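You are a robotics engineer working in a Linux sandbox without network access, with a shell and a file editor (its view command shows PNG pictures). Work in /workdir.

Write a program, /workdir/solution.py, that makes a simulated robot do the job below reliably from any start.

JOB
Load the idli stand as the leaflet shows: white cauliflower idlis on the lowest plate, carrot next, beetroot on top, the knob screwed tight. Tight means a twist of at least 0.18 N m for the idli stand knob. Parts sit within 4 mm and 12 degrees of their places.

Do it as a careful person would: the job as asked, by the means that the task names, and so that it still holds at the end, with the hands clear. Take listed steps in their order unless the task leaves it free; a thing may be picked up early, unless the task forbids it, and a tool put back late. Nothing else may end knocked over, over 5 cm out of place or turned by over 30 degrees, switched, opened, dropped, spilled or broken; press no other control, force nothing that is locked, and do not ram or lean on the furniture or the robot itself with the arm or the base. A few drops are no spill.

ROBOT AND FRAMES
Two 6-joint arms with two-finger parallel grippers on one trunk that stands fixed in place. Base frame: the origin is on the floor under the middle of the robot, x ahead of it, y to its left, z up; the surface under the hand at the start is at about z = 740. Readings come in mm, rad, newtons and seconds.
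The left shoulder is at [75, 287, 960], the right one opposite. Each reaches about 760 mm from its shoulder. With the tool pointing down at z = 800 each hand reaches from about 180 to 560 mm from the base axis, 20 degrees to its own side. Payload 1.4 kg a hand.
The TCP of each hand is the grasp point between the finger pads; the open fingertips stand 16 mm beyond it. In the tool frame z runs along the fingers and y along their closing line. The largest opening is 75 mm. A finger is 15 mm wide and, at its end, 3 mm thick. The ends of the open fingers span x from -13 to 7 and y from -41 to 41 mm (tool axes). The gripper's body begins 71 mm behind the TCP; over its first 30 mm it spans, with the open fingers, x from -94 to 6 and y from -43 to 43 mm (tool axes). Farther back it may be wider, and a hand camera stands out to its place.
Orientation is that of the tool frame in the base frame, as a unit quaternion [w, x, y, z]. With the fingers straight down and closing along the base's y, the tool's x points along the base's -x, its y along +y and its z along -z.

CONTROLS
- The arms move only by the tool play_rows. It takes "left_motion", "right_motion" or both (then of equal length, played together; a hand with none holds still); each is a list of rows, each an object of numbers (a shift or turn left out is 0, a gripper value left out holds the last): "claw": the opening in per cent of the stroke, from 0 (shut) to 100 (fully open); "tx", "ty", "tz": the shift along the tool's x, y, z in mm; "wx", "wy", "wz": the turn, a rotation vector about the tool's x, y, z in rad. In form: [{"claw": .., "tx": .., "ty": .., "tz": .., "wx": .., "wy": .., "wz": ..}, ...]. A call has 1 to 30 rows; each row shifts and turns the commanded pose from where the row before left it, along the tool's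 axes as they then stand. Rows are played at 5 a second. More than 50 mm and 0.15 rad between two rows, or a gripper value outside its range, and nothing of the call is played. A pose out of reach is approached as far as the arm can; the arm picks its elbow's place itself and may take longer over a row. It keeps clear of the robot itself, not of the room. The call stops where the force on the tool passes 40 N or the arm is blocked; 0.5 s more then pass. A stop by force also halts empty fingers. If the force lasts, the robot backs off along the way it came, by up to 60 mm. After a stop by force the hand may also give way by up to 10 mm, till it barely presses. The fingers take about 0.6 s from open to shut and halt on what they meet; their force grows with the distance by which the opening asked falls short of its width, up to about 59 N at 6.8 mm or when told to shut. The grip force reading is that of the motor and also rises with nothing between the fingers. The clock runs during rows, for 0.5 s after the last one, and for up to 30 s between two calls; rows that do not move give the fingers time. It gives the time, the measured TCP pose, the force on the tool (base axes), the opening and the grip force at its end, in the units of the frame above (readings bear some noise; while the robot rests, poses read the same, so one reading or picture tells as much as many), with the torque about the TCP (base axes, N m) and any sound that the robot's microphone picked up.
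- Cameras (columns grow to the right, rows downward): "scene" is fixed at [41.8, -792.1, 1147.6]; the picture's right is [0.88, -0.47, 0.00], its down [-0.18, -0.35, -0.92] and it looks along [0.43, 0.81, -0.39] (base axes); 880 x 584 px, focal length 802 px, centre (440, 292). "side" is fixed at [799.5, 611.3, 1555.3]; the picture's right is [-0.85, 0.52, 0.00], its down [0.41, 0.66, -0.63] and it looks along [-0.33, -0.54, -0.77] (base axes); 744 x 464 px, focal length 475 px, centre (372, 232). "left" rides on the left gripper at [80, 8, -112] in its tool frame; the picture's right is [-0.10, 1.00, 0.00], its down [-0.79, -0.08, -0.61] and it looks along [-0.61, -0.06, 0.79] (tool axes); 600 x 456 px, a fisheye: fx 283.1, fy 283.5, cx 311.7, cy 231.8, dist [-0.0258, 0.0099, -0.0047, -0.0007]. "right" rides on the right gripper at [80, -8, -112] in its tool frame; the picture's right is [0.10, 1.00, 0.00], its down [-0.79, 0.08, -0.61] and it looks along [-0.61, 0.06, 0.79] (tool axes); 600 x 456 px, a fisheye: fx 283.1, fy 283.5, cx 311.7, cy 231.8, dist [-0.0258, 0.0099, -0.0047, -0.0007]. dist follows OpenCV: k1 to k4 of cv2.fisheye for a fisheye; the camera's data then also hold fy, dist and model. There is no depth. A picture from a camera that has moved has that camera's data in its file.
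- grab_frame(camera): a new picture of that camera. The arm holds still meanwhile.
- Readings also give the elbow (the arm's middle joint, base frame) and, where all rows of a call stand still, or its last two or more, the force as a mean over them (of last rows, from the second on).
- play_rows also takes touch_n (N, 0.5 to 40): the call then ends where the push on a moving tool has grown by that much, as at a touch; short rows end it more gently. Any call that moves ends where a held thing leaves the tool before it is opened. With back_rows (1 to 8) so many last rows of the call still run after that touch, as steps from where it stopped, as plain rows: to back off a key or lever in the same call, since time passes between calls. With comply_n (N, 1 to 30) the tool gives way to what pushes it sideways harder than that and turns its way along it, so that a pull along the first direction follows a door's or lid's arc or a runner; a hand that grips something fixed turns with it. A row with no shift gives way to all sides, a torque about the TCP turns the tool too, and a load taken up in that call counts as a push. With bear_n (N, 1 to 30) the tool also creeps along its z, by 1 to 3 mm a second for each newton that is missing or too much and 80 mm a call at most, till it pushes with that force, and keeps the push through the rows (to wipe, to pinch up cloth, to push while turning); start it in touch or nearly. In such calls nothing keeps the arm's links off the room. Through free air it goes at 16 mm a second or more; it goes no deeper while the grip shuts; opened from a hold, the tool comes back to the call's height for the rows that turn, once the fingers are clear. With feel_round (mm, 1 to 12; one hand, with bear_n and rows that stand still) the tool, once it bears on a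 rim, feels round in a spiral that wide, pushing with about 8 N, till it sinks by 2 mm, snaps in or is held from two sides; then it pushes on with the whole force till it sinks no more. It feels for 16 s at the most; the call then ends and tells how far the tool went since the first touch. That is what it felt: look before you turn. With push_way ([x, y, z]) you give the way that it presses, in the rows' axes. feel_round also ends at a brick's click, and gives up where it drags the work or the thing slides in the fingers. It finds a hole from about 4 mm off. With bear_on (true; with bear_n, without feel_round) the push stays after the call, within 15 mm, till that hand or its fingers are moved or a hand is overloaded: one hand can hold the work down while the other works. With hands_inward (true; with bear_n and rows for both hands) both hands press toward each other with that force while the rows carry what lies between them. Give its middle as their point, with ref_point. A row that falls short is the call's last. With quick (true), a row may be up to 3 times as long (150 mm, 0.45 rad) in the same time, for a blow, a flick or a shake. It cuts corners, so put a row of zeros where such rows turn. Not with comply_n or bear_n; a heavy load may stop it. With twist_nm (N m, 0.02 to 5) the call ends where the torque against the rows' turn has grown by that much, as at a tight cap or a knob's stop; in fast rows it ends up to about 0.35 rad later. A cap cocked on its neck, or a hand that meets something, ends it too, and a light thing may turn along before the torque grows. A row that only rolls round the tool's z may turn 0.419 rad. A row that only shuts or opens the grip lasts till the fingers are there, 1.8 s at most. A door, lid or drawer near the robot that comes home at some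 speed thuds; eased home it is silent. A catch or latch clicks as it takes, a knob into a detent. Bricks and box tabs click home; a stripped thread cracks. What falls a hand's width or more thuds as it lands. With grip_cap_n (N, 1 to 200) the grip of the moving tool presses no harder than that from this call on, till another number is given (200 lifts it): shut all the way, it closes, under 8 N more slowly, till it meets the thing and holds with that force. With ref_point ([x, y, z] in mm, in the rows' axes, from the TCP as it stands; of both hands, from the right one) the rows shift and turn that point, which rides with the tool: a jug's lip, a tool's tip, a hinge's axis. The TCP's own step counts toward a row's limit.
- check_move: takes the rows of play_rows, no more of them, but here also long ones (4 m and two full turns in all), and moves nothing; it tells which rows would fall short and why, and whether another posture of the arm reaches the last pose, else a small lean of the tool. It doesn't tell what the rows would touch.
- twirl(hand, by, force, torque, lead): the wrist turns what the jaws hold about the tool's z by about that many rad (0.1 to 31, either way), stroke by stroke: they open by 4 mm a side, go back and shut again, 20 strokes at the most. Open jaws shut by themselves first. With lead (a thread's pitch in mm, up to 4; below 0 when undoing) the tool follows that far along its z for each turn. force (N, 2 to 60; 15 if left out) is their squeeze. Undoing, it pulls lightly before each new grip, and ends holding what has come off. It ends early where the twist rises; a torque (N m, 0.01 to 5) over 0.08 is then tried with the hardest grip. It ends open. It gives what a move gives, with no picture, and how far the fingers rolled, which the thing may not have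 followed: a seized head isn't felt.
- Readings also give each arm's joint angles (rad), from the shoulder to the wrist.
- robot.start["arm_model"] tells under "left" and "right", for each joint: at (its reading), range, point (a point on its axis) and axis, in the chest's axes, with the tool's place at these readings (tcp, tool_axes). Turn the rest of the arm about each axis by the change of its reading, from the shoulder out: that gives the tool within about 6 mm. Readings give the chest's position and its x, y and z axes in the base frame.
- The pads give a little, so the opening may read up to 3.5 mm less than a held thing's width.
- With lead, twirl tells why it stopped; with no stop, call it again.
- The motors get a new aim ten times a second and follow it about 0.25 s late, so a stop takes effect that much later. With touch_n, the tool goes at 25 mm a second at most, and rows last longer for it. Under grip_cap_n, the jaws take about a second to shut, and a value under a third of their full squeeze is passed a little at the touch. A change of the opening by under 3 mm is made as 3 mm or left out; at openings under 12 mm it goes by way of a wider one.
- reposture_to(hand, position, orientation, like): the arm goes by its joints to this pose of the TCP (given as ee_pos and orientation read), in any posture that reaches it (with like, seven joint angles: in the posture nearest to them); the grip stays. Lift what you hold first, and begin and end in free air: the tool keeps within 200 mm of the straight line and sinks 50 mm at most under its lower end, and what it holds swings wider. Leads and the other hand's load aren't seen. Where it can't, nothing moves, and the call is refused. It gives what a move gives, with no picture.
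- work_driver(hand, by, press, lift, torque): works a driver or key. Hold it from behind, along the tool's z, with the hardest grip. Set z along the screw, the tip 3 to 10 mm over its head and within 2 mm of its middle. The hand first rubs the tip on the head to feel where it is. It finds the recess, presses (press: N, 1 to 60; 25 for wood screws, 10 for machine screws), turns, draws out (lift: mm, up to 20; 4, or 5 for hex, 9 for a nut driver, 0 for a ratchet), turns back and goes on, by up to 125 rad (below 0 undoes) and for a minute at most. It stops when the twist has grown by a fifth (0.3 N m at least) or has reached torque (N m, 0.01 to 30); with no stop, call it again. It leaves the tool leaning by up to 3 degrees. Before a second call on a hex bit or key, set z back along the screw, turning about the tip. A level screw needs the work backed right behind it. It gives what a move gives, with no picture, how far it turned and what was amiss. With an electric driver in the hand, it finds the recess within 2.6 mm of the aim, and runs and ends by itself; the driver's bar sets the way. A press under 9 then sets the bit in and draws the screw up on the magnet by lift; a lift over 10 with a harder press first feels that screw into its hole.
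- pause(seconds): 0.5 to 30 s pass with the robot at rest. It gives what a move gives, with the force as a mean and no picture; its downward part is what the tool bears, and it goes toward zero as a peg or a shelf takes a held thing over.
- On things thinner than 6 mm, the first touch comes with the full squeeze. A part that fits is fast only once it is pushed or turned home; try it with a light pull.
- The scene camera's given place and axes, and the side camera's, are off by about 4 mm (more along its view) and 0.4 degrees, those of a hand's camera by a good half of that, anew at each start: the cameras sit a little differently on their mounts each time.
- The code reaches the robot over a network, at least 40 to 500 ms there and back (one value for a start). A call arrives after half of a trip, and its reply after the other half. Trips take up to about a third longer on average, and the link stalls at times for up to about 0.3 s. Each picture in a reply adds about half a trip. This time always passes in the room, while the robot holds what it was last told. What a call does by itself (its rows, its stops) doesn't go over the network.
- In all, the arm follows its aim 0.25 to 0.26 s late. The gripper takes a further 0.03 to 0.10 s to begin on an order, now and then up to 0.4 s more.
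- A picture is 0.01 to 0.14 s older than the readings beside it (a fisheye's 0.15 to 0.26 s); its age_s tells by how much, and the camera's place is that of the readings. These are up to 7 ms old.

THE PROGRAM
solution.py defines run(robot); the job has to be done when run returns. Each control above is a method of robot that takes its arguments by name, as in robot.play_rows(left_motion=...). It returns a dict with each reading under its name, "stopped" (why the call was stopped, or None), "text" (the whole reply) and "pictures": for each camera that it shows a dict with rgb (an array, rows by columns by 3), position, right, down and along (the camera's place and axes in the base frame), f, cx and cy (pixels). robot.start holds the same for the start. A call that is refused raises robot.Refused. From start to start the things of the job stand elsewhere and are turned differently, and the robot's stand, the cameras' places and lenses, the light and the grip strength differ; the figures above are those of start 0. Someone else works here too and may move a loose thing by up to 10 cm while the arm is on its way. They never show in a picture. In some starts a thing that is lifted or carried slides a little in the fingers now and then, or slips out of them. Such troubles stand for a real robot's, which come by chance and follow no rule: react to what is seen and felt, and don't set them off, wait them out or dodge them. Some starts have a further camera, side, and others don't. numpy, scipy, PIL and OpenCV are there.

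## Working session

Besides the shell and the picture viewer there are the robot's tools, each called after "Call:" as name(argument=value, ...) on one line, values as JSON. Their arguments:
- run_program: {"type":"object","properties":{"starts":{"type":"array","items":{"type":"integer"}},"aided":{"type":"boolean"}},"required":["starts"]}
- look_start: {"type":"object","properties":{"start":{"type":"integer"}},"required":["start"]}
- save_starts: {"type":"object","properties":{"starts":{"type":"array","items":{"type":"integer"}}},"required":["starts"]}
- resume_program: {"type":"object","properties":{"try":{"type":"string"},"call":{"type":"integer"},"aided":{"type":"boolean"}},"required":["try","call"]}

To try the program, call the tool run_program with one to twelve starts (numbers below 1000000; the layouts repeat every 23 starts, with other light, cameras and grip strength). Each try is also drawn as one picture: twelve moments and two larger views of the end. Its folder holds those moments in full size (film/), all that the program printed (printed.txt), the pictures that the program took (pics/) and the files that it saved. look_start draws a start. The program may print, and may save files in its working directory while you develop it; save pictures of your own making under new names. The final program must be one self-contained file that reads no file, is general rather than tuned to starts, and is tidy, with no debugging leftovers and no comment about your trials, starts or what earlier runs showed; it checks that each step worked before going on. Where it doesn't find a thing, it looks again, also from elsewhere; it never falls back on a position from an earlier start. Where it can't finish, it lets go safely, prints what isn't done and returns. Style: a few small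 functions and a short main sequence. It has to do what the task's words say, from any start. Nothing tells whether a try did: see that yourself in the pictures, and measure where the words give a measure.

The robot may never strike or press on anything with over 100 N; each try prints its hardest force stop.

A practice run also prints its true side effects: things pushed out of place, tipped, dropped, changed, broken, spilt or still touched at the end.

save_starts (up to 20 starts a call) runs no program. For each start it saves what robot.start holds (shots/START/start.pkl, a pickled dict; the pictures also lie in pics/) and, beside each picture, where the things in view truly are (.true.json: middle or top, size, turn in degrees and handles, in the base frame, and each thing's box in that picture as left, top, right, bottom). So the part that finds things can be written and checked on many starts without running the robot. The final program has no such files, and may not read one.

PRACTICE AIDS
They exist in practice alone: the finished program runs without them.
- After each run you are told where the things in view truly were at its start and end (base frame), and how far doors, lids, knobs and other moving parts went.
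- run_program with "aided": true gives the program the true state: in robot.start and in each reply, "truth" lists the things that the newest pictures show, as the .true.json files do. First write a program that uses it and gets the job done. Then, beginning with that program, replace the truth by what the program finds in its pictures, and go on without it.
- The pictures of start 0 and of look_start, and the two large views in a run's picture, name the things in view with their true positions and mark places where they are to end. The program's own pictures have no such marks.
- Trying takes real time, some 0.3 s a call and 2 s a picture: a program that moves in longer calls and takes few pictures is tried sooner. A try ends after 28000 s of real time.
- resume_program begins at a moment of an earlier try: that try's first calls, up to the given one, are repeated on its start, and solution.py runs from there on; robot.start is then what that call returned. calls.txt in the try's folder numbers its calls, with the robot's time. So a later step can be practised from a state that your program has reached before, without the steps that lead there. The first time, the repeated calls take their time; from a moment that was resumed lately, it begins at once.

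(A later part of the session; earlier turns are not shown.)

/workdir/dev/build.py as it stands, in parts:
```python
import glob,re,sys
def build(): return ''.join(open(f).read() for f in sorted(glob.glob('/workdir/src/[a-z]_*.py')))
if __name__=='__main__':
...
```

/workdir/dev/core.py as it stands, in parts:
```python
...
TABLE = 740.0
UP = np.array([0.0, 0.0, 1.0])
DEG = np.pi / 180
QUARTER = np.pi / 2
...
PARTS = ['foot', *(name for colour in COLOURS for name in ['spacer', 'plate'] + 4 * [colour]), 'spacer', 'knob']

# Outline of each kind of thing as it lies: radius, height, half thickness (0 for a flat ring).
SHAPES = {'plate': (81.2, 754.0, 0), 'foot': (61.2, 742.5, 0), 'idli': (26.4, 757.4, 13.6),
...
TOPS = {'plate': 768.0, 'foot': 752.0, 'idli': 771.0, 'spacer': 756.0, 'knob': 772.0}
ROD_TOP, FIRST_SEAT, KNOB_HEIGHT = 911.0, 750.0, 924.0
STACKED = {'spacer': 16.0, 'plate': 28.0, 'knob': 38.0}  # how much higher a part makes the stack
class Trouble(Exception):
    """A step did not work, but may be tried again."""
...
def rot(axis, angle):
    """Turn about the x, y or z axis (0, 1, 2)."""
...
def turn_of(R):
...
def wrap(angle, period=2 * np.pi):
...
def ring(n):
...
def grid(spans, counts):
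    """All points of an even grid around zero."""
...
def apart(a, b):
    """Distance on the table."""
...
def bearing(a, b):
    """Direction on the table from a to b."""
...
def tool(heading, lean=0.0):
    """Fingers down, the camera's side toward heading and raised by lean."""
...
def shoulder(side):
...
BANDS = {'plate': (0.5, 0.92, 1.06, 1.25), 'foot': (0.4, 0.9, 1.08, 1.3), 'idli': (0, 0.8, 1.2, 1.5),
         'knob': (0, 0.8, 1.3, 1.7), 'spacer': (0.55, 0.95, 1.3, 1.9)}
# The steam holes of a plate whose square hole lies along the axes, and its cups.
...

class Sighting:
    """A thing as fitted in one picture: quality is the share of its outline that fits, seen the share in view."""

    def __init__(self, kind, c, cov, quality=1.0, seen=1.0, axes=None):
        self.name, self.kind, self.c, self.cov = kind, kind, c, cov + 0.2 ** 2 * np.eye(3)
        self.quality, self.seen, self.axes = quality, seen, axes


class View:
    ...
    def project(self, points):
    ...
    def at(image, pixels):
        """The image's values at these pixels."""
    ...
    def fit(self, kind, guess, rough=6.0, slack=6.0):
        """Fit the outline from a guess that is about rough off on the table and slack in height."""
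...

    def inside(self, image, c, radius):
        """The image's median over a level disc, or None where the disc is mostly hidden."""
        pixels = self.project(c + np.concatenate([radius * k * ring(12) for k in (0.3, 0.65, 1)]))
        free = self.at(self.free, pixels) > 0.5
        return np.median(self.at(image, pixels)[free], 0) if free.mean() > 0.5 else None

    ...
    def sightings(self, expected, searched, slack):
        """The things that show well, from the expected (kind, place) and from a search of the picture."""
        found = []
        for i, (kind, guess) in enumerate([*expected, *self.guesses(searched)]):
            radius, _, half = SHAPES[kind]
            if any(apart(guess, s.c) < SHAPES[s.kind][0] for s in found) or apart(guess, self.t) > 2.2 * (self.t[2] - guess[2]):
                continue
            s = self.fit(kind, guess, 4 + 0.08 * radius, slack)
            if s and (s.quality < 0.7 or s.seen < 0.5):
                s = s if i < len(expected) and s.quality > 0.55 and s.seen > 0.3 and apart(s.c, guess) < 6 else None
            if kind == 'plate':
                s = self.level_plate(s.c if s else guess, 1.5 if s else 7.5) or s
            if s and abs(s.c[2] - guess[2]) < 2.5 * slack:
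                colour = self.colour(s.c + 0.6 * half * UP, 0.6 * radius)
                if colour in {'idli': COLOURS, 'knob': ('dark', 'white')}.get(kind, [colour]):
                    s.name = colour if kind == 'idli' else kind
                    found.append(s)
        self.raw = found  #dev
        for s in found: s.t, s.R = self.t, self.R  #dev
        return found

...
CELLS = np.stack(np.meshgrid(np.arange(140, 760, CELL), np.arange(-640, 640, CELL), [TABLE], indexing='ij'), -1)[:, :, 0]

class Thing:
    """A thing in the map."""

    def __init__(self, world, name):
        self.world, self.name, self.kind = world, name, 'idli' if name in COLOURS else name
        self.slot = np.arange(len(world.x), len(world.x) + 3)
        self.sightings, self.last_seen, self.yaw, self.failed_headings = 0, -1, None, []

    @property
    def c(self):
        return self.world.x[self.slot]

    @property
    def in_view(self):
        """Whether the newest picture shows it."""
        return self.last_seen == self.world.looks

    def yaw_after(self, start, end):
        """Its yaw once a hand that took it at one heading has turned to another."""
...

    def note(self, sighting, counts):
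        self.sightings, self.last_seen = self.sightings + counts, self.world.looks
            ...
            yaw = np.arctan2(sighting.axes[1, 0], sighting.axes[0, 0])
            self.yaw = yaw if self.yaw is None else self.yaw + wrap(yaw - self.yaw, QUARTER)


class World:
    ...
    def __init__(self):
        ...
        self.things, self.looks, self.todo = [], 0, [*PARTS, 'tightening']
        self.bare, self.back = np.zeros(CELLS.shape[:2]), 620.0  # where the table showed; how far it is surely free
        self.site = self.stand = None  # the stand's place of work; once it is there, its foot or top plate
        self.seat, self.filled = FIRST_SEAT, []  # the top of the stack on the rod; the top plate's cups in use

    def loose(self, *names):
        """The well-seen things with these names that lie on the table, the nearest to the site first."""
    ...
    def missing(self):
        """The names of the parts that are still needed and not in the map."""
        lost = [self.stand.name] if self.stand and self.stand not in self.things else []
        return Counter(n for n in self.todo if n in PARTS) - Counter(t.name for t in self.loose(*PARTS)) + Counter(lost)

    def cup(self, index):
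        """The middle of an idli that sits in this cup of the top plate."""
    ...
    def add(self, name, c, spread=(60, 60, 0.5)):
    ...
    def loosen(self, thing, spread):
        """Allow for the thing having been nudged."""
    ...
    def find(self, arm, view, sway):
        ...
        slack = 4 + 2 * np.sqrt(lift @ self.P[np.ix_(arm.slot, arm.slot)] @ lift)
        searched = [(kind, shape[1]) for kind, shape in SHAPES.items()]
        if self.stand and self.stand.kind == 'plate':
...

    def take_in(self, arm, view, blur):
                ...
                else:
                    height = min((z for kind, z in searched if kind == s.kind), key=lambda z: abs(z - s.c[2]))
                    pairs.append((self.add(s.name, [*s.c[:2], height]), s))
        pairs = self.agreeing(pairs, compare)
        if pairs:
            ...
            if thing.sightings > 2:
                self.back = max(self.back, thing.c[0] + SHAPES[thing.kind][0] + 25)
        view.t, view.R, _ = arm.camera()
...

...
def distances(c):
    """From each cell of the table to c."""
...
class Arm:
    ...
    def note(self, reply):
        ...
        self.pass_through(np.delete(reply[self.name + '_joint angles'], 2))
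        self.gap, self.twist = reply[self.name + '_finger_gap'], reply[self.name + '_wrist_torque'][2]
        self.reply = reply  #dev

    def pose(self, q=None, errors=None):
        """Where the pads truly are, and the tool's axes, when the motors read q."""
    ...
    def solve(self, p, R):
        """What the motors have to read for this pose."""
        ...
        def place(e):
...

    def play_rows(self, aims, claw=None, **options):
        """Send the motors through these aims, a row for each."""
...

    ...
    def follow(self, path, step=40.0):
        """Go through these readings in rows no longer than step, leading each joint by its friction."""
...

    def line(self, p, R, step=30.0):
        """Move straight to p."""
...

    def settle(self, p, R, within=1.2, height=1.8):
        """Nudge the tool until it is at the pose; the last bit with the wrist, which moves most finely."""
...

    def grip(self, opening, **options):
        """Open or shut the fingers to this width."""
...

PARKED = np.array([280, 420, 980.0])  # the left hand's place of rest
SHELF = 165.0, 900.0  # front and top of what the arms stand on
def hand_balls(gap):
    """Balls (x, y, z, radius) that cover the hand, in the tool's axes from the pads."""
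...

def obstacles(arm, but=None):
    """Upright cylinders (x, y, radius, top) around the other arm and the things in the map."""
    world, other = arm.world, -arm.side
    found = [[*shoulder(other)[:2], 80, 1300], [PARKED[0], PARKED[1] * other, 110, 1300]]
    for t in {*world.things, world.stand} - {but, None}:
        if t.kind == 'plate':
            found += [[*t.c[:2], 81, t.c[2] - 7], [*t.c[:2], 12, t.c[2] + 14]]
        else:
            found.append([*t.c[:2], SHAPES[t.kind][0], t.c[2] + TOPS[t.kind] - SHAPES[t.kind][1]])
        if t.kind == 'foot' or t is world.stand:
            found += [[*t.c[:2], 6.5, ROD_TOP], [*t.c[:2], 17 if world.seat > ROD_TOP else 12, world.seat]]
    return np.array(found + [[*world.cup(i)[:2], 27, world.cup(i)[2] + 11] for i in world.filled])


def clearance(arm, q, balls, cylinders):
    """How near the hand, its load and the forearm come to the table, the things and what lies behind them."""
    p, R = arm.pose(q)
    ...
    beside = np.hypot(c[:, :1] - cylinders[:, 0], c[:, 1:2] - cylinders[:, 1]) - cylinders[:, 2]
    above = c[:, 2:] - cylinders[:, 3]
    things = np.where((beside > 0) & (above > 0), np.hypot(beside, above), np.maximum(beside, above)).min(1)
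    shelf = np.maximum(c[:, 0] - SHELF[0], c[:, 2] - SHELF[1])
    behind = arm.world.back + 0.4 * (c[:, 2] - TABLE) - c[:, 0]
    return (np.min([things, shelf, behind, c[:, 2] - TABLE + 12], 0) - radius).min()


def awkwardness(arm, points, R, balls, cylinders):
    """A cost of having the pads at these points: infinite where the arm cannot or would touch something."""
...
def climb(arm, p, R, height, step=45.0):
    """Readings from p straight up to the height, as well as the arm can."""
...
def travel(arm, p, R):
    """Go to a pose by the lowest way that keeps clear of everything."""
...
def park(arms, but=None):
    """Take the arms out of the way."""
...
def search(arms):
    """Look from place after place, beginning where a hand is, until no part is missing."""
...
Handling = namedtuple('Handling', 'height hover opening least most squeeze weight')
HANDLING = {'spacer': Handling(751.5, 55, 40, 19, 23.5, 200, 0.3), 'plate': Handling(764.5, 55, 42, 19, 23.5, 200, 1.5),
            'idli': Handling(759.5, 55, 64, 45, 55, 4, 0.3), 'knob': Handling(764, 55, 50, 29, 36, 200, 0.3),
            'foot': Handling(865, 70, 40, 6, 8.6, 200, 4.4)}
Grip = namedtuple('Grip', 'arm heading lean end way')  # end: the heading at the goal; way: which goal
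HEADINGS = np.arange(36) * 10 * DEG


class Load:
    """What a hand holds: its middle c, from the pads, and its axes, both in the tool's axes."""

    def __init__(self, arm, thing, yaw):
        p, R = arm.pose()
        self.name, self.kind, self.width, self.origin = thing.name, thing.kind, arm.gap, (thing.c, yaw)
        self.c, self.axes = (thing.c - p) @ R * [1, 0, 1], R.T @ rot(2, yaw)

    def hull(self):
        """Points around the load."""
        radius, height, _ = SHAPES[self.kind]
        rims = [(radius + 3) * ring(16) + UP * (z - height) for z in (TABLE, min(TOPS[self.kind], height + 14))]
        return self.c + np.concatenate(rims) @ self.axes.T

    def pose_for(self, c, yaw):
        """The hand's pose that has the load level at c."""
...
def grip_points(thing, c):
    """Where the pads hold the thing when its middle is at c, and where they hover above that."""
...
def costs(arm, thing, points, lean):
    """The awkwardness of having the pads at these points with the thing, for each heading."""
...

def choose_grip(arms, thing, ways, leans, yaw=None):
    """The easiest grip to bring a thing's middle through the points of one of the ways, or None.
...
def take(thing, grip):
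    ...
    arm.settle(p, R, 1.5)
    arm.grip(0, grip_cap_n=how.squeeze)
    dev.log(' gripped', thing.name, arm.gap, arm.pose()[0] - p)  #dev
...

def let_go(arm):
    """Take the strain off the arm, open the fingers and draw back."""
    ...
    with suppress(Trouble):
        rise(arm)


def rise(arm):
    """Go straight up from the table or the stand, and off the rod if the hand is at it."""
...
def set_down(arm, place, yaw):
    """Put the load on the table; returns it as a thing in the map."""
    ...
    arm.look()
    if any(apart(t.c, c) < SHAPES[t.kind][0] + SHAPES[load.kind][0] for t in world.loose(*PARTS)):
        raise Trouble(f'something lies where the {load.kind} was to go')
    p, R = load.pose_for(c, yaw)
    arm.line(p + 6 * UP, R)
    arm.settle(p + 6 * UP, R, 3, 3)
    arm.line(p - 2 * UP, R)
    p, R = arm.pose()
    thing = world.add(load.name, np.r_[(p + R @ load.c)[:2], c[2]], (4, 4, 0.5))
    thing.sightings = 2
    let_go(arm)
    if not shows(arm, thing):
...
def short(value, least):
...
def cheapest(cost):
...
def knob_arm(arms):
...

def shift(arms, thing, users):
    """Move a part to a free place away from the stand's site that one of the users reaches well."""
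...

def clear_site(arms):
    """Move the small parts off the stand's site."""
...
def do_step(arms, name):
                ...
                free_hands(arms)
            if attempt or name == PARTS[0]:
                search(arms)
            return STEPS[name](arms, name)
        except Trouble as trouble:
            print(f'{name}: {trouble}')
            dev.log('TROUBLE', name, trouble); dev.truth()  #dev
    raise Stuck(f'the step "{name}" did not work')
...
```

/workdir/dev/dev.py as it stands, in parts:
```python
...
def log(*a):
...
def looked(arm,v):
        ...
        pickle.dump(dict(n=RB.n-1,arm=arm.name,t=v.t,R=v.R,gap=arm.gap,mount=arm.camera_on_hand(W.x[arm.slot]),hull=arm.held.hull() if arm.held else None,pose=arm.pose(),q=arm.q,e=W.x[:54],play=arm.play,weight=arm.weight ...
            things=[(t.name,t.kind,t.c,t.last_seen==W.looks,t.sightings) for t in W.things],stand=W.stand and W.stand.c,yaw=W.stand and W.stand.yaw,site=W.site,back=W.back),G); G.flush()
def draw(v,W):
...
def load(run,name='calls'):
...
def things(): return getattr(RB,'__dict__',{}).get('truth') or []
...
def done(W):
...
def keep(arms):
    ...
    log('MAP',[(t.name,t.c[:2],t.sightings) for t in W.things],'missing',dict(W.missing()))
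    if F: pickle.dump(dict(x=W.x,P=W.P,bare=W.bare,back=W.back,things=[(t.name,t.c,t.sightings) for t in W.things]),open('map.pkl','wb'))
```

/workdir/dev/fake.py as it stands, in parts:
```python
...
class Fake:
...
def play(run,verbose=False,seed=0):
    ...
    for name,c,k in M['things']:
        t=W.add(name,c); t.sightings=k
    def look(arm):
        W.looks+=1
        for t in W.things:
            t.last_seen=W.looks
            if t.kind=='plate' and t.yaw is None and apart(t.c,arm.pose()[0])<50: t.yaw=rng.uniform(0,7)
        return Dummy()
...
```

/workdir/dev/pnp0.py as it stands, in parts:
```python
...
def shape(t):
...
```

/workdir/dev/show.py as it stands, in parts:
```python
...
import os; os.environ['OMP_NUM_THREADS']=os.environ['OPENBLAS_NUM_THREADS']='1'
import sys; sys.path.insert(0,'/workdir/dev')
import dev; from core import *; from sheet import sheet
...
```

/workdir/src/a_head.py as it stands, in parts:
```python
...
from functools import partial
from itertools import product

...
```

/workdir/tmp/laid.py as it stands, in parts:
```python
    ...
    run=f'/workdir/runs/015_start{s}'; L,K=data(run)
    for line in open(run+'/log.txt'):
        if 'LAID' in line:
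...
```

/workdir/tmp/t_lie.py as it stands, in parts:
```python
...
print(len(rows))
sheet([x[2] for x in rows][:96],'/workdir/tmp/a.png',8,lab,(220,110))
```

```bash
cd /workdir; cat > tmp/slips.py <<'EOF'
import sys,glob; sys.path.insert(0,'/workdir/dev')
from show import *
for run in sorted(glob.glob('/workdir/runs/01[234]_start*')):
    lines=[l for l in open(run+'/log.txt') if 'STOPPED' in l and 'left the tool' in l]
    if not lines: continue
    L=dev.load(run)
    for l in lines:
        n=int(l.split()[0]); h='left' if 'left hand' in l else 'right'
        k=max(i for i in range(n) if L[i]['name']=='play_rows' and L[i]['kw'].get('grip_cap_n'))
        def T(i):
            t=L[i]['r'].get('truth') or []; return t['things'] if isinstance(t,dict) else t
        a={i:x for i,x in enumerate(T(k))}; b={i:x for i,x in enumerate(T(n+3))}
        moved=[(x['name'][-12:],np.array(b[i]['centre']),b[i]['tilt']) for i,x in a.items() if i in b and b[i]['name']==x['name'] and np.linalg.norm(np.subtract(x['centre'],b[i]['centre']))>2]
        print(run.split('/')[-1],n,'gripped at',np.array(L[k]['r'][h+'_ee_pos']),'gap',L[k]['r'][h+'_finger_gap'],'hand at slip',np.array(L[n]['r'][h+'_ee_pos']),moved[:1])
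EOF
python3 tmp/slips.py
```

```text
013_start3 211 gripped at [ 491.9 -340.4  772.4] gap 49.5 hand at slip [ 494.  -338.7  831.9] []
013_start3 372 gripped at [ 343.8 -420.7  773.1] gap 50.2 hand at slip [ 354.9 -425.   880.8] [(' carrot idli', array([ 339., -415.,  757.]), 0)]
013_start3 470 gripped at [ 490.8 -269.   771.6] gap 50.5 hand at slip [ 454.2 -148.4  883.9] []
013_start3 550 gripped at [ 404.7 -523.7  777.4] gap 30.7 hand at slip [ 408.3 -523.8  835. ] []
014_start13 194 gripped at [ 509.3 -369.   764.3] gap 50.0 hand at slip [ 497.5 -368.7  972.9] [('iflower idli', array([ 512., -367.,  757.]), 0)]
014_start14 315 gripped at [ 343.4 -454.4  770.1] gap 50.6 hand at slip [ 342.8 -453.7  825.9] [(' carrot idli', array([ 354., -459.,  757.]), 0)]
014_start16 61 gripped at [274.8  72.2 775.7] gap 31.7 hand at slip [276.   74.1 833.4] []
014_start16 550 gripped at [ 491.2 -173.1  770.7] gap 50.0 hand at slip [ 498.  -171.5  827.2] []
014_start22 333 gripped at [ 332.3 -197.2  760.1] gap 21.2 hand at slip [ 336.6 -199.5  814.9] [('spacer', array([ 337., -204.,  748.]), 0)]
```

```bash
cd /workdir; grep -h "in cup" runs/014_start*/log.txt | awk '{gsub(/[][]/," "); d=sqrt($4*$4+$5*$5); n++; if(d>3)k++; if(d>2)m++} END{print n,"looks;",m,">2mm;",k,">3mm"}'
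cat > tmp/edit.py <<'EOF'
def sub(f,a,b):
    f='/workdir/src/'+f+'.py'; s=open(f).read(); assert s.count(a)==1,(f,a,s.count(a)); open(f,'w').write(s.replace(a,b))
def between(f,a,b,new):
    f='/workdir/src/'+f+'.py'; s=open(f).read(); i=s.index(a); j=s.index(b,i+1) if b else len(s); open(f,'w').write(s[:i]+new+s[j:])
EOF
python3 - <<'EOF'
import sys; sys.path.insert(0,'/workdir/tmp')
from edit import *
between('a_head','# Outline of each kind','ROD_TOP, FIRST','''# Outline of each kind of thing on the table: radius, height, half thickness (0 for a flat ring).
SHAPES = {'plate': (81.2, 754.0, 0), 'foot': (61.2, 742.5, 0), 'idli': (26.4, 757.4, 13.6),
          'knob': (16.2, 765.0, 6.0), 'spacer': (11.3, 755.0, 0),
          'fallen knob': (25.0, 758.5, 0), 'fallen spacer': (13.5, 755.0, 0)}
TOPS = {'plate': 768.0, 'foot': 752.0, 'idli': 771.0, 'knob': 772.0, 'spacer': 756.0,
        'fallen knob': 775.0, 'fallen spacer': 762.0}
FALLEN = {'fallen knob': 'knob', 'fallen spacer': 'spacer'}  # parts that lie on their sides
''')
sub('c_view',"""'spacer': (0.55, 0.95, 1.3, 1.9)}""","""'spacer': (0.55, 0.95, 1.3, 1.9),
         'fallen knob': (0, 0.55, 0.9, 1.2), 'fallen spacer': (0, 0.6, 1.1, 1.6)}""")
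sub('c_view','''class Sighting:''','''def island(mask, width):
    """The largest part of a mask that is at least that wide and does not reach its border."""
    wide = cv2.morphologyEx(np.uint8(mask), cv2.MORPH_OPEN, cv2.getStructuringElement(cv2.MORPH_ELLIPSE, (width, width)))
    labels = ndimage.label(np.pad(wide, 1, constant_values=1))[0][1:-1, 1:-1]
    return labels == 2 + np.bincount(labels.ravel(), minlength=3)[2:].argmax()


class Sighting:''')
sub('c_view','''    def inside(self, image, c, radius):''','''    def fallen(self, kind, guess):
        """A sighting of a knob or a spacer that lies on its side near the guess, or None."""
        cells = np.r_[guess[:2], 759] + grid([36, 36, 0], (73, 73, 1)).reshape(73, 73, 3)
        solid, black, grey, free = (self.at(m, self.project(cells)) for m in (self.solid, self.black, self.grey, self.free))
        head = island((black > 0.5) | (free < 0.5), 13)
        steel = island((solid - black > 0.5) | (free < 0.5), 7 if head.any() else 11)
        if kind == 'fallen knob' and 400 < head.sum() < 1100 and 50 < steel.sum() < 300:
            c, collar = cells[head].mean(0), cells[steel].mean(0)
            yaw, fits = bearing(collar, c), 15 < apart(collar, c) < 23
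        elif kind == 'fallen spacer' and not head.any() and 160 < steel.sum() < 380:
            along_y, along_x = np.gradient(grey)
            stripes = (along_x + 1j * along_y)[ndimage.binary_erosion(steel, iterations=3)] ** 2  # they run along its axis
            c, yaw = cells[steel].mean(0), np.angle(-stripes.sum()) / 2
            fits = abs(stripes.sum()) > 0.75 * abs(stripes).sum() and 13 < np.ptp(cells[steel] @ rot(2, yaw)[:, 0]) < 21
        else:
            return None
        c, around = np.r_[c[:2], SHAPES[kind][1]], self.project(c + 1.4 * SHAPES[kind][0] * ring(24))
        if fits and self.at(self.solid * self.free, around).mean() < 0.13 and apart(c, self.t) < self.t[2] - c[2]:
            return Sighting(kind, c, 4 * np.eye(3) + np.outer(c - self.t, c - self.t) / 100, axes=rot(2, yaw))
        return None

    def inside(self, image, c, radius):''')
sub('c_view',"s = self.fit(kind, guess, 4 + 0.08 * radius, slack)","s = self.fallen(kind, guess) if kind in FALLEN else self.fit(kind, guess, 4 + 0.08 * radius, slack)")
sub('d_map',"self.yaw = yaw if self.yaw is None else self.yaw + wrap(yaw - self.yaw, QUARTER)","self.yaw = yaw if self.yaw is None or self.kind in FALLEN else self.yaw + wrap(yaw - self.yaw, QUARTER)")
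sub('d_map',"""        return Counter(n for n in self.todo if n in PARTS) - Counter(t.name for t in self.loose(*PARTS)) + Counter(lost)""",
"""        found = [FALLEN.get(t.name, t.name) for t in self.loose(*PARTS, *FALLEN)]
        return Counter(n for n in self.todo if n in PARTS) - Counter(found) + Counter(lost)""")
sub('d_map',"searched = [(kind, shape[1]) for kind, shape in SHAPES.items()]","searched = [(kind, SHAPES[kind][1]) for kind in SHAPES if kind not in FALLEN or FALLEN[kind] in self.missing()]")
sub('d_map',"""                    height = min((z for kind, z in searched if kind == s.kind), key=lambda z: abs(z - s.c[2]))
""","""                    heights = [SHAPES[s.kind][1], *(z for kind, z in searched if kind == s.kind)]
                    height = min(heights, key=lambda z: abs(z - s.c[2]))
""")
sub('d_map',"""        self.bare, self.back = np.zeros(CELLS.shape[:2]), 620.0  # where the table showed; how far it is surely free
""","""        self.bare = np.zeros(CELLS.shape[:2])  # where the table showed
        self.extent = np.array([620.0, 400, 400])  # how far outward nothing stands but the job's things
""")
sub('d_map',"""                self.back = max(self.back, thing.c[0] + SHAPES[thing.kind][0] + 25)""","""                self.extent = np.maximum(self.extent, OUTWARD @ thing.c + SHAPES[thing.kind][0] + [25, 90, 90])""")
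sub('d_map',"""

class Thing:""","""OUTWARD = np.array([[1, 0, 0], [0, 1, 0], [0, -1, 0]])  # ahead, left and right


class Thing:""")
sub('f_plan',"""    behind = arm.world.back + 0.4 * (c[:, 2] - TABLE) - c[:, 0]
    return (np.min([things, shelf, behind, c[:, 2] - TABLE + 12], 0) - radius).min()""",
"""    beyond = (arm.world.extent - c @ OUTWARD.T).min(1) + 0.4 * (c[:, 2] - TABLE)
    table = c[:, 2] - TABLE + 12 * (radius == 0)  # the fingers and the load may come right down to it
    return (np.min([things, shelf, beyond, table], 0) - radius).min()""")
sub('f_plan',"the table, the things and what lies behind them","the table, the things and what lies beyond them")
between('e_arm','    def line(self','    def settle(','''    def line(self, p, R):
        """Move straight to p, slowing down toward it."""
        way = p - self.pose()[0]
        path = [self.solve(p - share ** 2 * way, R) for share in np.linspace(1, 0, 5 + int(np.linalg.norm(way) / 25))[1:]]
        if min(map(leeway, path)) < -0.02:
            raise Trouble('a pose is out of reach')
        self.follow(path, 38)

''')
EOF
sed -i "s/,back=W.back)/,extent=W.extent)/; s/back=W.back,/extent=W.extent,/" dev/dev.py; grep -n "back" dev/*.py | grep -v core.py | cut -c1-160
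```

```text
144 looks; 12 >2mm;  >3mm
dev/ba2.py:23:    if 'b' in model: B+=[('back',J*b,.004)]
dev/dev.py:1:import pickle,os,time,json,traceback,numpy as np,cv2
dev/fake.py:35:    W.x[:54]=M['x'][:54]; W.bare,W.back=M['bare'],M['back']
```

```bash
cd /workdir; python3 - <<'EOF'
import sys; sys.path.insert(0,'/workdir/tmp')
from edit import *
between('g_hold',"HANDLING = {","    def hull(self)",'''HANDLING = {'spacer': Handling(751.5, 55, 40, 19, 23.5, 200, 0.3), 'plate': Handling(764.5, 55, 42, 19, 23.5, 200, 1.5),
            'idli': Handling(759.5, 55, 64, 45, 55, 4, 0.3), 'knob': Handling(764, 55, 50, 29, 36, 200, 0.3),
            'foot': Handling(865, 70, 40, 6, 8.6, 200, 4.4)}
HANDLING.update({'fallen spacer': HANDLING['spacer'], 'fallen knob': HANDLING['knob']._replace(height=757.5)})
HEADINGS = np.arange(36) * 10 * DEG
RIGHTING = 69 * DEG  # the swing of the hand that stands a fallen part up
# end: the heading at the goal; swing: how the lean changes on the way there; way: which goal
Grip = namedtuple('Grip', 'arm heading lean end swing way')


class Load:
    """What a hand holds: its middle c, from the pads, and its axes, both in the tool's axes."""

    def __init__(self, grip, thing):
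        p, R = grip.arm.pose()
        R, yaw = R @ rot(1, grip.swing), thing.yaw_after(grip.heading, grip.heading)
        self.name, self.kind = (FALLEN[thing.kind],) * 2 if grip.swing else (thing.name, thing.kind)
        self.width, self.origin = grip.arm.gap, thing.c
        self.c, self.axes = (thing.c - p) @ R * [1, 0, 1], R.T @ rot(2, yaw)

''')
between('g_hold',"def choose_grip(","def let_go(",'''def choose_grip(arms, thing, ways, leans, yaw=None, swing=0):
    """The easiest grip to bring a thing's middle through the points of one of the ways, or None.

    There the thing is to have the yaw, if one is given, but for turns that make no difference."""
    start, end = np.meshgrid(HEADINGS, HEADINGS, indexing='ij')
    penalty = 0.1 * abs(wrap(start - end)) + sum(10 * (QUARTER / 2 - abs(wrap(start - h, QUARTER))) for h in thing.failed_headings)
    if yaw is not None:
        penalty[abs(wrap(thing.yaw_after(start, end) - yaw, np.pi if thing.kind in FALLEN else QUARTER)) > 5.01 * DEG] = np.inf
    if thing.kind in FALLEN:  # take it across its axis; a knob has to swing head up
        period = 2 * np.pi if swing and thing.kind == 'fallen knob' else np.pi
        penalty[abs(wrap(start - thing.yaw - np.pi * (swing < 0), period)) > 5.01 * DEG] = np.inf
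    best, least = None, np.inf
    for (rank, lean), arm in product(enumerate(np.array(leans) * DEG), arms):
        taking = penalty + 0.3 * rank + costs(arm, thing, grip_points(thing, thing.c), lean)[:, None]
        for way, goals in enumerate(ways):
            if taking.min() + 1.5 < least:
                total = taking + costs(arm, thing, [grip_points(thing, c)[0] for c in goals], lean + swing)
                if total.min() < least:
                    best, least = Grip(arm, start.flat[total.argmin()], lean, end.flat[total.argmin()], swing, way), total.min()
    dev.log(' grip', thing.name, thing.c, best and (best.arm.name, np.array(best[1:5]) / DEG, best.way), least)  #dev
    return best


def hover(arms, thing, grip):
    """Look at a thing from just above where it is to be taken."""
    arm, was = grip.arm, thing.c
    park(arms, arm)
    arm.grip(HANDLING[thing.kind].opening)
    travel(arm, grip_points(thing, thing.c)[1], tool(grip.heading, grip.lean))
    arm.look()
    there = thing in arm.world.things if thing.kind in FALLEN else thing.in_view  # fallen ones show only from above
    if not there or (thing.kind == 'plate' and thing.yaw is None):
        thing.doubt(grip.heading)
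        raise Trouble(f'the {thing.kind} does not show where it was')
    if apart(thing.c, was) > 8:
        raise Trouble(f'the {thing.kind} is not where it was')


def take(thing, grip):
    """Go down on a thing, grip it and lift it."""
    arm, how, R = grip.arm, HANDLING[thing.kind], tool(grip.heading, grip.lean)
    p, above = grip_points(thing, thing.c)
    arm.line(p, R)
    if arm.pose()[0][2] > p[2] + 9:
        thing.doubt(grip.heading)
        raise Trouble(f'something keeps the hand from the {thing.kind}')
    arm.settle(p, R, 1.5)
    arm.grip(0, grip_cap_n=how.squeeze)
    dev.log(' gripped', thing.name, arm.gap, arm.pose()[0] - p)  #dev
    if not how.least <= arm.gap <= how.most:
        thing.doubt(grip.heading)
        arm.world.loosen(thing, 3)
        raise Trouble(f'the fingers did not close squarely on the {thing.kind}')
    arm.held, arm.weight = Load(grip, thing), how.weight
    arm.world.things.remove(thing)
    arm.line(above, R)
    arm.look()


''')
sub('d_map','''    def note(self, sighting, counts):''','''    def doubt(self, heading):
        """Note that it could not be taken at this heading, so that it is looked at again."""
        self.sightings = min(self.sightings - 1, 2)
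        self.failed_headings.append(heading)

    def note(self, sighting, counts):''')
sub('g_hold','''    arm.line(p + 6 * UP, R)
    arm.settle(p + 6 * UP, R, 3, 3)
    arm.line(p - 2 * UP, R)
    p, R = arm.pose()
    thing = world.add(load.name, np.r_[(p + R @ load.c)[:2], c[2]], (4, 4, 0.5))
    thing.sightings = 2
''','''    arm.line(p + 12 * UP, R)
    arm.line(p + UP, R)
    dev.log(' set down', load.name, arm.pose()[0] - p, turn_of(arm.pose()[1] @ R.T) / DEG)  #dev
    p, R = arm.pose()
    thing = world.add(load.name, np.r_[(p + R @ load.c)[:2], c[2]], (4, 4, 0.5))
    thing.sightings = 1
''')
sub('g_hold',"for t in world.loose(*PARTS)):\n        raise Trouble(f'something lies","for t in world.loose(*PARTS, *FALLEN)):\n        raise Trouble(f'something lies")
between('g_hold',"def shift(","def clear_site(",'''def free_places(world, kind, near, users):
    """Places for a part, the best first: with room around, off the stand's site and well within a user's reach."""
    radius, height, _ = SHAPES[kind]
    reach = np.min([distances(shoulder(arm.side)) for arm in users], 0)
    others = [distances(t.c) - SHAPES[t.kind][0] for t in world.things]
    room, away = np.min([world.room(), *others], 0) - radius, distances(world.site) - radius
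    inside = (world.extent - CELLS @ OUTWARD.T).min(-1) - radius
    cost = 4 * short(room, 34) + 3 * short(away, 155) + 2 * short(440, reach) + short(reach, 250)
    cost += short(CELLS[..., 0], 280) + 3 * short(inside, 90) + 0.05 * distances(near)
    cost[(room < 12) | (away < 90) | (inside < 25)] = np.inf
    for _ in range(8):
        c = np.r_[cheapest(cost)[:2], height]
        cost[distances(c) < 70] = np.inf
        yield c


def shift(arms, thing, users):
    """Move a part to a free place that one of the users reaches well.

    A fallen part is stood up on the way, or else laid crosswise, from where that can be done."""
    plans = [((0, -15, -30, -40, -48, -55), QUARTER if thing.kind in FALLEN else None, 0)]
    if thing.kind in FALLEN:
        plans[:0] = [((25, 18, 33), None, -RIGHTING), ((-37, -45, -30), None, RIGHTING)]
    places = list(free_places(thing.world, thing.kind, thing.c, users))
    for plan, c in product(plans, places):
        if grip := choose_grip(arms, thing, [[c, c + 55 * UP]], *plan):
            hover(arms, thing, grip)
            take(thing, grip)
            return set_down(grip.arm, c, thing.yaw_after(grip.heading, grip.end))
    raise Trouble(f'the {thing.kind} is out of reach')


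def put_away(arm):
    """Put the load back where it came from, or else on a free place."""
    world, load = arm.world, arm.held
    balls, cylinders = np.r_[hand_balls(arm.gap), np.pad(load.hull(), ((0, 0), (0, 1)))], obstacles(arm)
    rise(arm)
    for c in chain([load.origin], free_places(world, load.kind, load.origin, [arm])):
        poses = [load.pose_for(np.r_[c[:2], SHAPES[load.kind][1]], yaw) for yaw in HEADINGS]
        cost = [awkwardness(arm, [p, p + 55 * UP], R, balls, cylinders) for p, R in poses]
        if np.isfinite(min(cost)):
            return set_down(arm, c, HEADINGS[np.argmin(cost)])
    raise Trouble(f'there is no place to put the {load.kind}')


''')
sub('a_head',"from itertools import product","from itertools import chain, product")
sub('h_job','''            rise(arm)
            set_down(arm, *arm.held.origin)
''','''            put_away(arm)
''')
sub('h_job','''            if attempt or name == PARTS[0]:
                search(arms)
''','''            if attempt or name == PARTS[0]:
                search(arms)
            for _ in range(3):
                for thing in arms[0].world.loose(*FALLEN)[:1]:
                    shift(arms, thing, [knob_arm(arms)] if thing.kind == 'fallen knob' else arms)
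''')
EOF
python3 dev/build.py
python3 - <<'EOF'
s=open('/workdir/dev/fake.py').read()
s=s.replace("W.bare,W.back=M['bare'],M['back']","W.bare=M['bare']")
s=s.replace("t=W.add(name,c); t.sightings=k\n","t=W.add(name,c); t.sightings=k\n        if k>2: W.extent=np.maximum(W.extent,OUTWARD@t.c+SHAPES[t.kind][0]+[25,90,90])\n")
s=s.replace("t.last_seen=W.looks\n","t.last_seen=W.looks; t.sightings+=t.sightings==1 and apart(t.c,arm.pose()[0])<30\n")
open('/workdir/dev/fake.py','w').write(s)
EOF
(python3 dev/fake.py 014_start{4,12,13,14,15,16} 013_start{0,1,2,3,4,5} > tmp/o1 2>&1 & python3 dev/fake.py 014_start{17,18,19,20,21,22} 013_start{6,7,8,9,10,11} > tmp/o2 2>&1; wait); cat tmp/o1 tmp/o2 | cut -c1-250
```

```text
014_start4 ok site [360.  24.] [407, 441] calls 354 rows 2258 cpu 19 shifts ['spacer', 'spacer', 'spacer', 'knob'] tight ways 6 worst grips [('knob', 9.6), ('white', 8.8), ('spacer', 8.4)] none 5
missing {'white': 1, 'carrot': 1, 'beetroot': 1}
014_start12 FAIL not in map 16 site [312. -84.] [459, 331] calls 196 rows 1193 cpu 9 shifts ['knob', 'spacer', 'spacer', 'spacer', 'spacer'] tight ways 2 worst grips [('white', 6.8), ('white', 6.3), ('white', 5.5)] none 0
missing {'beetroot': 1}
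014_start13 FAIL not in map 4 site [312. -20.] [407, 376] calls 284 rows 1923 cpu 17 shifts ['spacer', 'knob'] tight ways 6 worst grips [('white', 7.9), ('white', 7.9), ('carrot', 7.6)] none 0
014_start14 ok site [312. -32.] [416, 367] calls 357 rows 2237 cpu 20 shifts ['spacer', 'spacer', 'spacer', 'knob'] tight ways 5 worst grips [('plate', 8.5), ('white', 8.0), ('spacer', 7.2)] none 1
missing {'plate': 1}
014_start15 FAIL not in map 8 site [324.  76.] [346, 459] calls 294 rows 1842 cpu 16 shifts ['spacer', 'knob', 'spacer', 'spacer'] tight ways 7 worst grips [('white', 8.9), ('white', 7.8), ('spacer', 7.3)] none 0
014_start16 ok site [312.  84.] [331, 459] calls 356 rows 2267 cpu 22 shifts ['spacer', 'knob', 'spacer', 'spacer'] tight ways 5 worst grips [('white', 8.8), ('white', 7.7), ('carrot', 7.1)] none 0
013_start0 ok site [312.  32.] [367, 416] calls 353 rows 2186 cpu 21 shifts ['spacer', 'knob', 'spacer', 'spacer'] tight ways 3 worst grips [('white', 8.0), ('white', 7.7), ('carrot', 7.0)] none 0
013_start1 ok site [312. -16.] [404, 379] calls 327 rows 2065 cpu 18 shifts ['spacer', 'spacer'] tight ways 5 worst grips [('white', 8.2), ('white', 7.8), ('carrot', 7.7)] none 1
missing {'beetroot': 1}
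013_start2 FAIL not in map 4 site [316. -68.] [448, 345] calls 276 rows 1825 cpu 18 shifts ['knob'] tight ways 6 worst grips [('spacer', 9.2), ('spacer', 7.7), ('white', 7.5)] none 2
013_start3 ok site [312.  -8.] [397, 385] calls 360 rows 2211 cpu 21 shifts ['spacer', 'spacer', 'knob', 'spacer'] tight ways 5 worst grips [('white', 7.8), ('carrot', 7.0), ('spacer', 6.9)] none 0
missing {'plate': 2, 'beetroot': 1}
plate: there is no room on the table
plate: there is no room on the table
plate: there is no room on the table
plate: there is no room on the table
plate: there is no room on the table
plate: there is no room on the table
plate: there is no room on the table
plate: there is no room on the table
plate: there is no room on the table
plate: there is no room on the table
013_start4 FAIL the step "plate" did not work 14 site [328.  32.] [379, 426] calls 691 rows 4227 cpu 22 shifts ['spacer', 'spacer', 'spacer', 'plate', 'plate', 'plate', 'plate', 'plate', 'plate', 'plate', 'plate', 'plate', 'plate'] tight ways 4 worst
knob: there is no clear way for the hand
knob: there is no clear way for the hand
knob: there is no clear way for the hand
knob: there is no clear way for the hand
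knob: there is no clear way for the hand
knob: there is no clear way for the hand
knob: there is no clear way for the hand
knob: there is no clear way for the hand
knob: there is no clear way for the hand
knob: there is no clear way for the hand
013_start5 FAIL the step "knob" did not work 2 site [356.  20.] [407, 435] calls 407 rows 2346 cpu 28 shifts ['spacer', 'spacer', 'spacer', 'knob', 'knob', 'knob', 'knob', 'knob', 'knob', 'knob', 'knob', 'knob', 'knob'] tight ways 5 worst grips [('kn
missing {'beetroot': 1}
plate: there is no room on the table
plate: there is no room on the table
plate: there is no room on the table
plate: there is no room on the table
plate: there is no room on the table
plate: there is no room on the table
plate: there is no room on the table
plate: there is no room on the table
plate: there is no room on the table
plate: there is no room on the table
014_start17 FAIL the step "plate" did not work 14 site [316. -80.] [458, 337] calls 446 rows 3931 cpu 23 shifts ['spacer', 'spacer', 'knob', 'spacer', 'plate', 'plate', 'plate', 'plate', 'plate', 'plate', 'plate', 'plate', 'plate', 'plate'] tight way
014_start18 ok site [312.  68.] [342, 446] calls 351 rows 2133 cpu 19 shifts ['spacer', 'spacer', 'spacer', 'knob'] tight ways 2 worst grips [('white', 9.2), ('white', 9.1), ('white', 9.0)] none 1
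014_start19 ok site [312.  12.] [382, 401] calls 330 rows 2114 cpu 20 shifts ['spacer', 'spacer'] tight ways 5 worst grips [('spacer', 7.9), ('white', 7.6), ('spacer', 7.6)] none 0
missing {'carrot': 1, 'beetroot': 1}
014_start20 FAIL not in map 10 site [360. -48.] [459, 391] calls 233 rows 1471 cpu 12 shifts ['spacer', 'knob'] tight ways 3 worst grips [('spacer', 8.6), ('white', 7.5), ('white', 7.2)] none 1
014_start21 ok site [308.  88.] [326, 460] calls 361 rows 2298 cpu 22 shifts ['spacer', 'spacer', 'spacer', 'knob'] tight ways 5 worst grips [('white', 9.0), ('white', 8.1), ('carrot', 7.5)] none 1
014_start22 ok site [312. -12.] [401, 382] calls 348 rows 2162 cpu 21 shifts ['spacer', 'spacer', 'spacer', 'knob'] tight ways 4 worst grips [('white', 7.9), ('white', 7.6), ('carrot', 7.0)] none 1
013_start6 ok site [312.  32.] [367, 416] calls 331 rows 2070 cpu 18 shifts ['spacer', 'spacer', 'knob'] tight ways 5 worst grips [('white', 8.6), ('white', 8.4), ('white', 8.0)] none 1
013_start7 ok site [312. -40.] [423, 362] calls 366 rows 2261 cpu 21 shifts ['spacer', 'spacer', 'spacer', 'spacer', 'knob'] tight ways 4 worst grips [('plate', 10.3), ('white', 8.1), ('carrot', 7.0)] none 5
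013_start8 ok site [312.  76.] [337, 452] calls 344 rows 2211 cpu 20 shifts ['spacer', 'spacer', 'knob'] tight ways 7 worst grips [('white', 8.9), ('white', 8.2), ('carrot', 7.4)] none 0
013_start9 ok site [312.   0.] [391, 391] calls 343 rows 2135 cpu 21 shifts ['spacer', 'knob', 'spacer'] tight ways 5 worst grips [('white', 7.8), ('spacer', 7.5), ('carrot', 6.9)] none 0
013_start10 ok site [352.  52.] [383, 457] calls 348 rows 2178 cpu 20 shifts ['spacer', 'spacer', 'spacer', 'knob'] tight ways 5 worst grips [('white', 9.0), ('white', 7.7), ('spacer', 7.3)] none 1
missing {'carrot': 1, 'beetroot': 1}
013_start11 FAIL not in map 4 site [312. -84.] [459, 331] calls 301 rows 1955 cpu 18 shifts ['spacer', 'spacer', 'spacer'] tight ways 4 worst grips [('spacer', 7.8), ('white', 7.6), ('white', 7.2)] none 0
```

```bash
cd /workdir; (python3 dev/fake.py -v 014_start17 2>&1 | grep -vE "travel|DONE|set down" | grep -n "" | sed -n '1,8p;12,22p' | cut -c1-150 > tmp/o1 & python3 dev/fake.py -v 013_start5 2>&1 | grep -vE "DONE|set down" | grep -A8 -m1 "grip knob" | cut -c1-150 > tmp/o2; wait); cat tmp/o1 tmp/o2; python3 - <<'EOF'
import pickle,numpy as np
np.set_printoptions(precision=0,suppress=True)
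for r in ('014_start17','013_start4','013_start5'):
    M=pickle.load(open(f'/workdir/runs/{r}/map.pkl','rb')); print(r,M['back'],[(n[:2],c[:2].round().tolist(),k) for n,c,k in M['things'] if n in('plate','foot','knob','spacer')])
EOF
```

```text
1:missing {'beetroot': 1}
2:2  missing {'beetroot': 1}
3:2  missing {'beetroot': 1}
4:3  missing {'beetroot': 1}
5:3  missing {'beetroot': 1}
6:4  missing {'beetroot': 1}
7:5  missing {'beetroot': 1}
8:6  missing {'beetroot': 1}
12:10  missing {'beetroot': 1}
13:11  missing {'beetroot': 1}
14:12  missing {'beetroot': 1}
15:13  missing {'beetroot': 1}
16:14  missing {'beetroot': 1}
17:15  missing {'beetroot': 1}
18:18  missing {'beetroot': 1}
19:19  missing {'beetroot': 1}
20:20  missing {'beetroot': 1}
21:21  missing {'beetroot': 1}
22:22  missing {'beetroot': 1}
292  grip knob [ 673.7 -113.1  764.1] None inf
292  grip knob [ 673.7 -113.1  764.1] None inf
292  grip knob [ 673.7 -113.1  764.1] None inf
292  grip knob [ 673.7 -113.1  764.1] [right [230. -55. 280.   0.] 0] 10.94
292   travel left [280. 420. 980.] margin 25 height 0 ends [18.45 101.28]
295   travel right [ 673.7 -113.1  818.1] margin 25 height 0 ends [101.28 35.26]
knob: there is no clear way for the hand
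299 TROUBLE knob there is no clear way for the hand
300   travel right [ 673.6 -113.1  818.9] margin 25 height 0 ends [60.73 41.31]
014_start17 679.1755967396928 [('pl', [372.0, 105.0], 11), ('pl', [572.0, 132.0], 12), ('pl', [471.0, 283.0], 11), ('fo', [535.0, -105.0], 12), ('kn', [412.0, -145.0], 10), ('sp', [324.0, -58.0], 7), ('sp', [437.0, -42.0], 10), ('sp', [388.0, -36.0], 9), ('sp', [611.0, -245.0], 7)]
013_start4 772.1761937197214 [('sp', [301.0, -106.0], 2), ('sp', [302.0, -45.0], 4), ('sp', [398.0, -918.0], 1), ('sp', [398.0, -918.0], 1), ('sp', [398.0, -918.0], 1), ('fo', [490.0, 16.0], 6), ('sp', [376.0, -42.0], 4), ('sp', [377.0, 19.0], 4), ('sp', [615.0, 89.0], 5), ('sp', [661.0, 109.0], 4), ('kn', [731.0, -11.0], 5), ('pl', [466.0, 240.0], 2), ('pl', [556.0, 412.0], 1), ('pl', [664.0, 267.0], 1)]
013_start5 715.2672510839004 [('pl', [419.0, 216.0], 10), ('pl', [513.0, 386.0], 7), ('sp', [411.0, -40.0], 10), ('sp', [342.0, -12.0], 8), ('sp', [401.0, 88.0], 10), ('sp', [319.0, -254.0], 8), ('fo', [543.0, -12.0], 13), ('sp', [369.0, -956.0], 1), ('sp', [358.0, -579.0], 1), ('sp', [369.0, -956.0], 1), ('sp', [369.0, -956.0], 1), ('pl', [608.0, 216.0], 9), ('kn', [674.0, -113.0], 5)]
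```

```bash
cd /workdir; python3 dev/fake.py -v 014_start17 2>&1 | grep -E "grip (plate|foot)|site" | head -8 | cut -c1-150; cat > tmp/dbg.py <<'EOF'
import sys; sys.path.insert(0,'/workdir/dev')
import fake,core; from core import *
t0=core.travel
class Stop(BaseException): pass
def travel(arm,p,R):
    try: return t0(arm,p,R)
    except Trouble:
        goal=arm.solve(p,R); cyl=obstacles(arm); balls=np.r_[hand_balls(arm.gap),np.pad(arm.held.hull(),((0,0),(0,1)))]
        print(arm.pose()[0],p,arm.q,goal,[clearance(arm,q,balls,cyl) for q in(arm.q,goal)],arm.world.extent,arm.world.site)
        for h in (0,850,900,965,1050):
            way=[arm.q,*climb(arm,*arm.pose(),h),*climb(arm,p,R,h)[::-1],goal]
            steps=np.concatenate([np.linspace(a,b,int(abs(b-a).max()/0.04)+2)[1:] for a,b in zip(way,way[1:])])
            c=[clearance(arm,q,balls,cyl) for q in steps]; i=np.argmin(c); print(h,min(c),i,len(c),arm.pose(steps[i])[0])
        raise Stop
core.travel=travel
try: fake.play('/workdir/runs/013_start5')
except Stop: pass
EOF
python3 tmp/dbg.py
```

```text
32 site [316. -80. 740.] [[458.19 405] [337.54 395]]
78  grip foot [ 534.8 -105.1  742.5] [right [220. -35. 220.   0.] 0] 3.36
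104  grip plate [372.4 105.  753.9] [right [340.  25. 120.   0.] 0] 5.06
176  grip plate [572.4 132.4 753.9] None inf
176  grip plate [471.1 283.  753.9] None inf
206  grip plate [572.4 132.4 753.9] None inf
206  grip plate [471.1 283.  753.9] None inf
236  grip plate [572.4 132.4 753.9] None inf
[ 673.7 -113.2  818. ] [332.  304.  818.9] [ 0.2  1.1  1.   0.2  1.  -0.4] [ 1.   1.2  0.8  0.3  1.  -0.4] [np.float64(43.69620028495599), np.float64(-1.8281047789598546)] [714.9 557.4 508.1] [356.  20. 740.]
0 -1.8281047789598546 21 22 [332.  303.9 818.9]
850 -1.983209999163492 25 28 [332.1 304.2 839.6]
900 -2.2176256182279985 31 38 [332.3 304.5 875.4]
965 -2.1863729928896305 51 57 [332.3 304.5 873.7]
1050 -2.2472009881124393 71 77 [332.4 304.5 876.7]
```

```bash
cd /workdir; grep -E "grip (plate|foot)|site" runs/014_start17/log.txt | cut -c1-140; python3 - <<'EOF'
import sys; sys.path.insert(0,'/workdir/tmp')
from edit import *
between('f_plan','def obstacles(','def clearance(','''def obstacles(arm, but=None):
    """Upright cylinders (x, y, radius, top, bottom) around the other arm and the things in the map."""
    world, other, found = arm.world, -arm.side, []
    for t in {*world.things, world.stand} - {but, None}:
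        if t.kind == 'plate':
            found += [[*t.c[:2], 81, t.c[2] - 7], [*t.c[:2], 12, t.c[2] + 14]]
        else:
            found.append([*t.c[:2], SHAPES[t.kind][0], t.c[2] + TOPS[t.kind] - SHAPES[t.kind][1]])
        if t.kind == 'foot' or t is world.stand:
            found += [[*t.c[:2], 6.5, ROD_TOP], [*t.c[:2], 17 if world.seat > ROD_TOP else 12, world.seat]]
    found += [[*world.cup(i)[:2], 27, world.cup(i)[2] + 11] for i in world.filled]
    return np.array([[*shoulder(other)[:2], 80, 1300, 0], [PARKED[0], PARKED[1] * other, 110, 1300, PARKED[2] - 40],
                     *([*cylinder, 0] for cylinder in found)])


''')
sub('f_plan',"above = c[:, 2:] - cylinders[:, 3]","above = np.maximum(c[:, 2:] - cylinders[:, 3], cylinders[:, 4] - c[:, 2:])")
EOF
python3 dev/build.py; cat > tmp/dbg.py <<'EOF'
import sys; sys.path.insert(0,'/workdir/dev')
import fake,core; from core import *
c0=core.choose_grip
class Stop(BaseException): pass
def cg(arms,thing,ways,leans,yaw=None,swing=0):
    g=c0(arms,thing,ways,leans,yaw,swing)
    if g is None and thing.kind=='plate':
        print(thing.c,thing.yaw,yaw/DEG)
        for arm in arms:
            for lean in leans:
                a=costs(arm,thing,grip_points(thing,thing.c),lean*DEG); b=costs(arm,thing,[grip_points(thing,c)[0] for c in ways[0]],lean*DEG)
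                print(arm.name,lean,'take',np.nonzero(np.isfinite(a))[0],'goal',np.nonzero(np.isfinite(b))[0])
        raise Stop
    return g
core.choose_grip=cg
try: fake.play('/workdir/runs/014_start17')
except Stop: pass
EOF
python3 tmp/dbg.py
```

```text
  47 site [316. -80. 740.] [[458.19 405] [337.54 395]]
 123 site [316. -80. 740.] [[458.19 410] [337.54 395]]
 140  grip foot [ 535.2 -106.3  742.6] [right [220. -35. 220.] 0] 3.36
 153 site [316. -80. 740.] [[458.19 405] [337.54 390]]
 153  grip foot [ 535.3 -106.6  742.7] [right [180. -35. 220.] 0] 4.30
 198  grip plate [373.8 104.1 753.7] [right [340.  25. 100.] 0] 5.06
 312  grip plate [574.2 130.9 753.7] None inf
 312  grip plate [473.3 281.8 753.7] [left [280.  25. 240.] 0] 4.56
 422  grip plate [574.3 130.8 753.7] [left [120. -25. 140.] 0] 5.19
missing {'beetroot': 1}
[572.4 132.4 753.9] None 220.0
left 20 take [ 4  5 27 28] goal [ 0  1  2 23 24]
left 25 take [ 4  5 27 28] goal [ 0  1  2 23 24]
left 15 take [ 4  5 27 28] goal [ 0  1  2 23 24]
left 5 take [ 5 28] goal []
left -10 take [] goal []
left -25 take [10 11 12 13 14 15 16 17 18 19 20 21 22 23] goal []
right 20 take [] goal [10 11 12 13 14 30 31 32 33 34]
right 25 take [] goal [ 9 10 11 12 13 14 30 31 32 33 34 35]
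right 15 take [] goal [10 11 12 13 14 15 29 30 31 32 33 34]
right 5 take [] goal []
right -10 take [] goal []
right -25 take [] goal []
```

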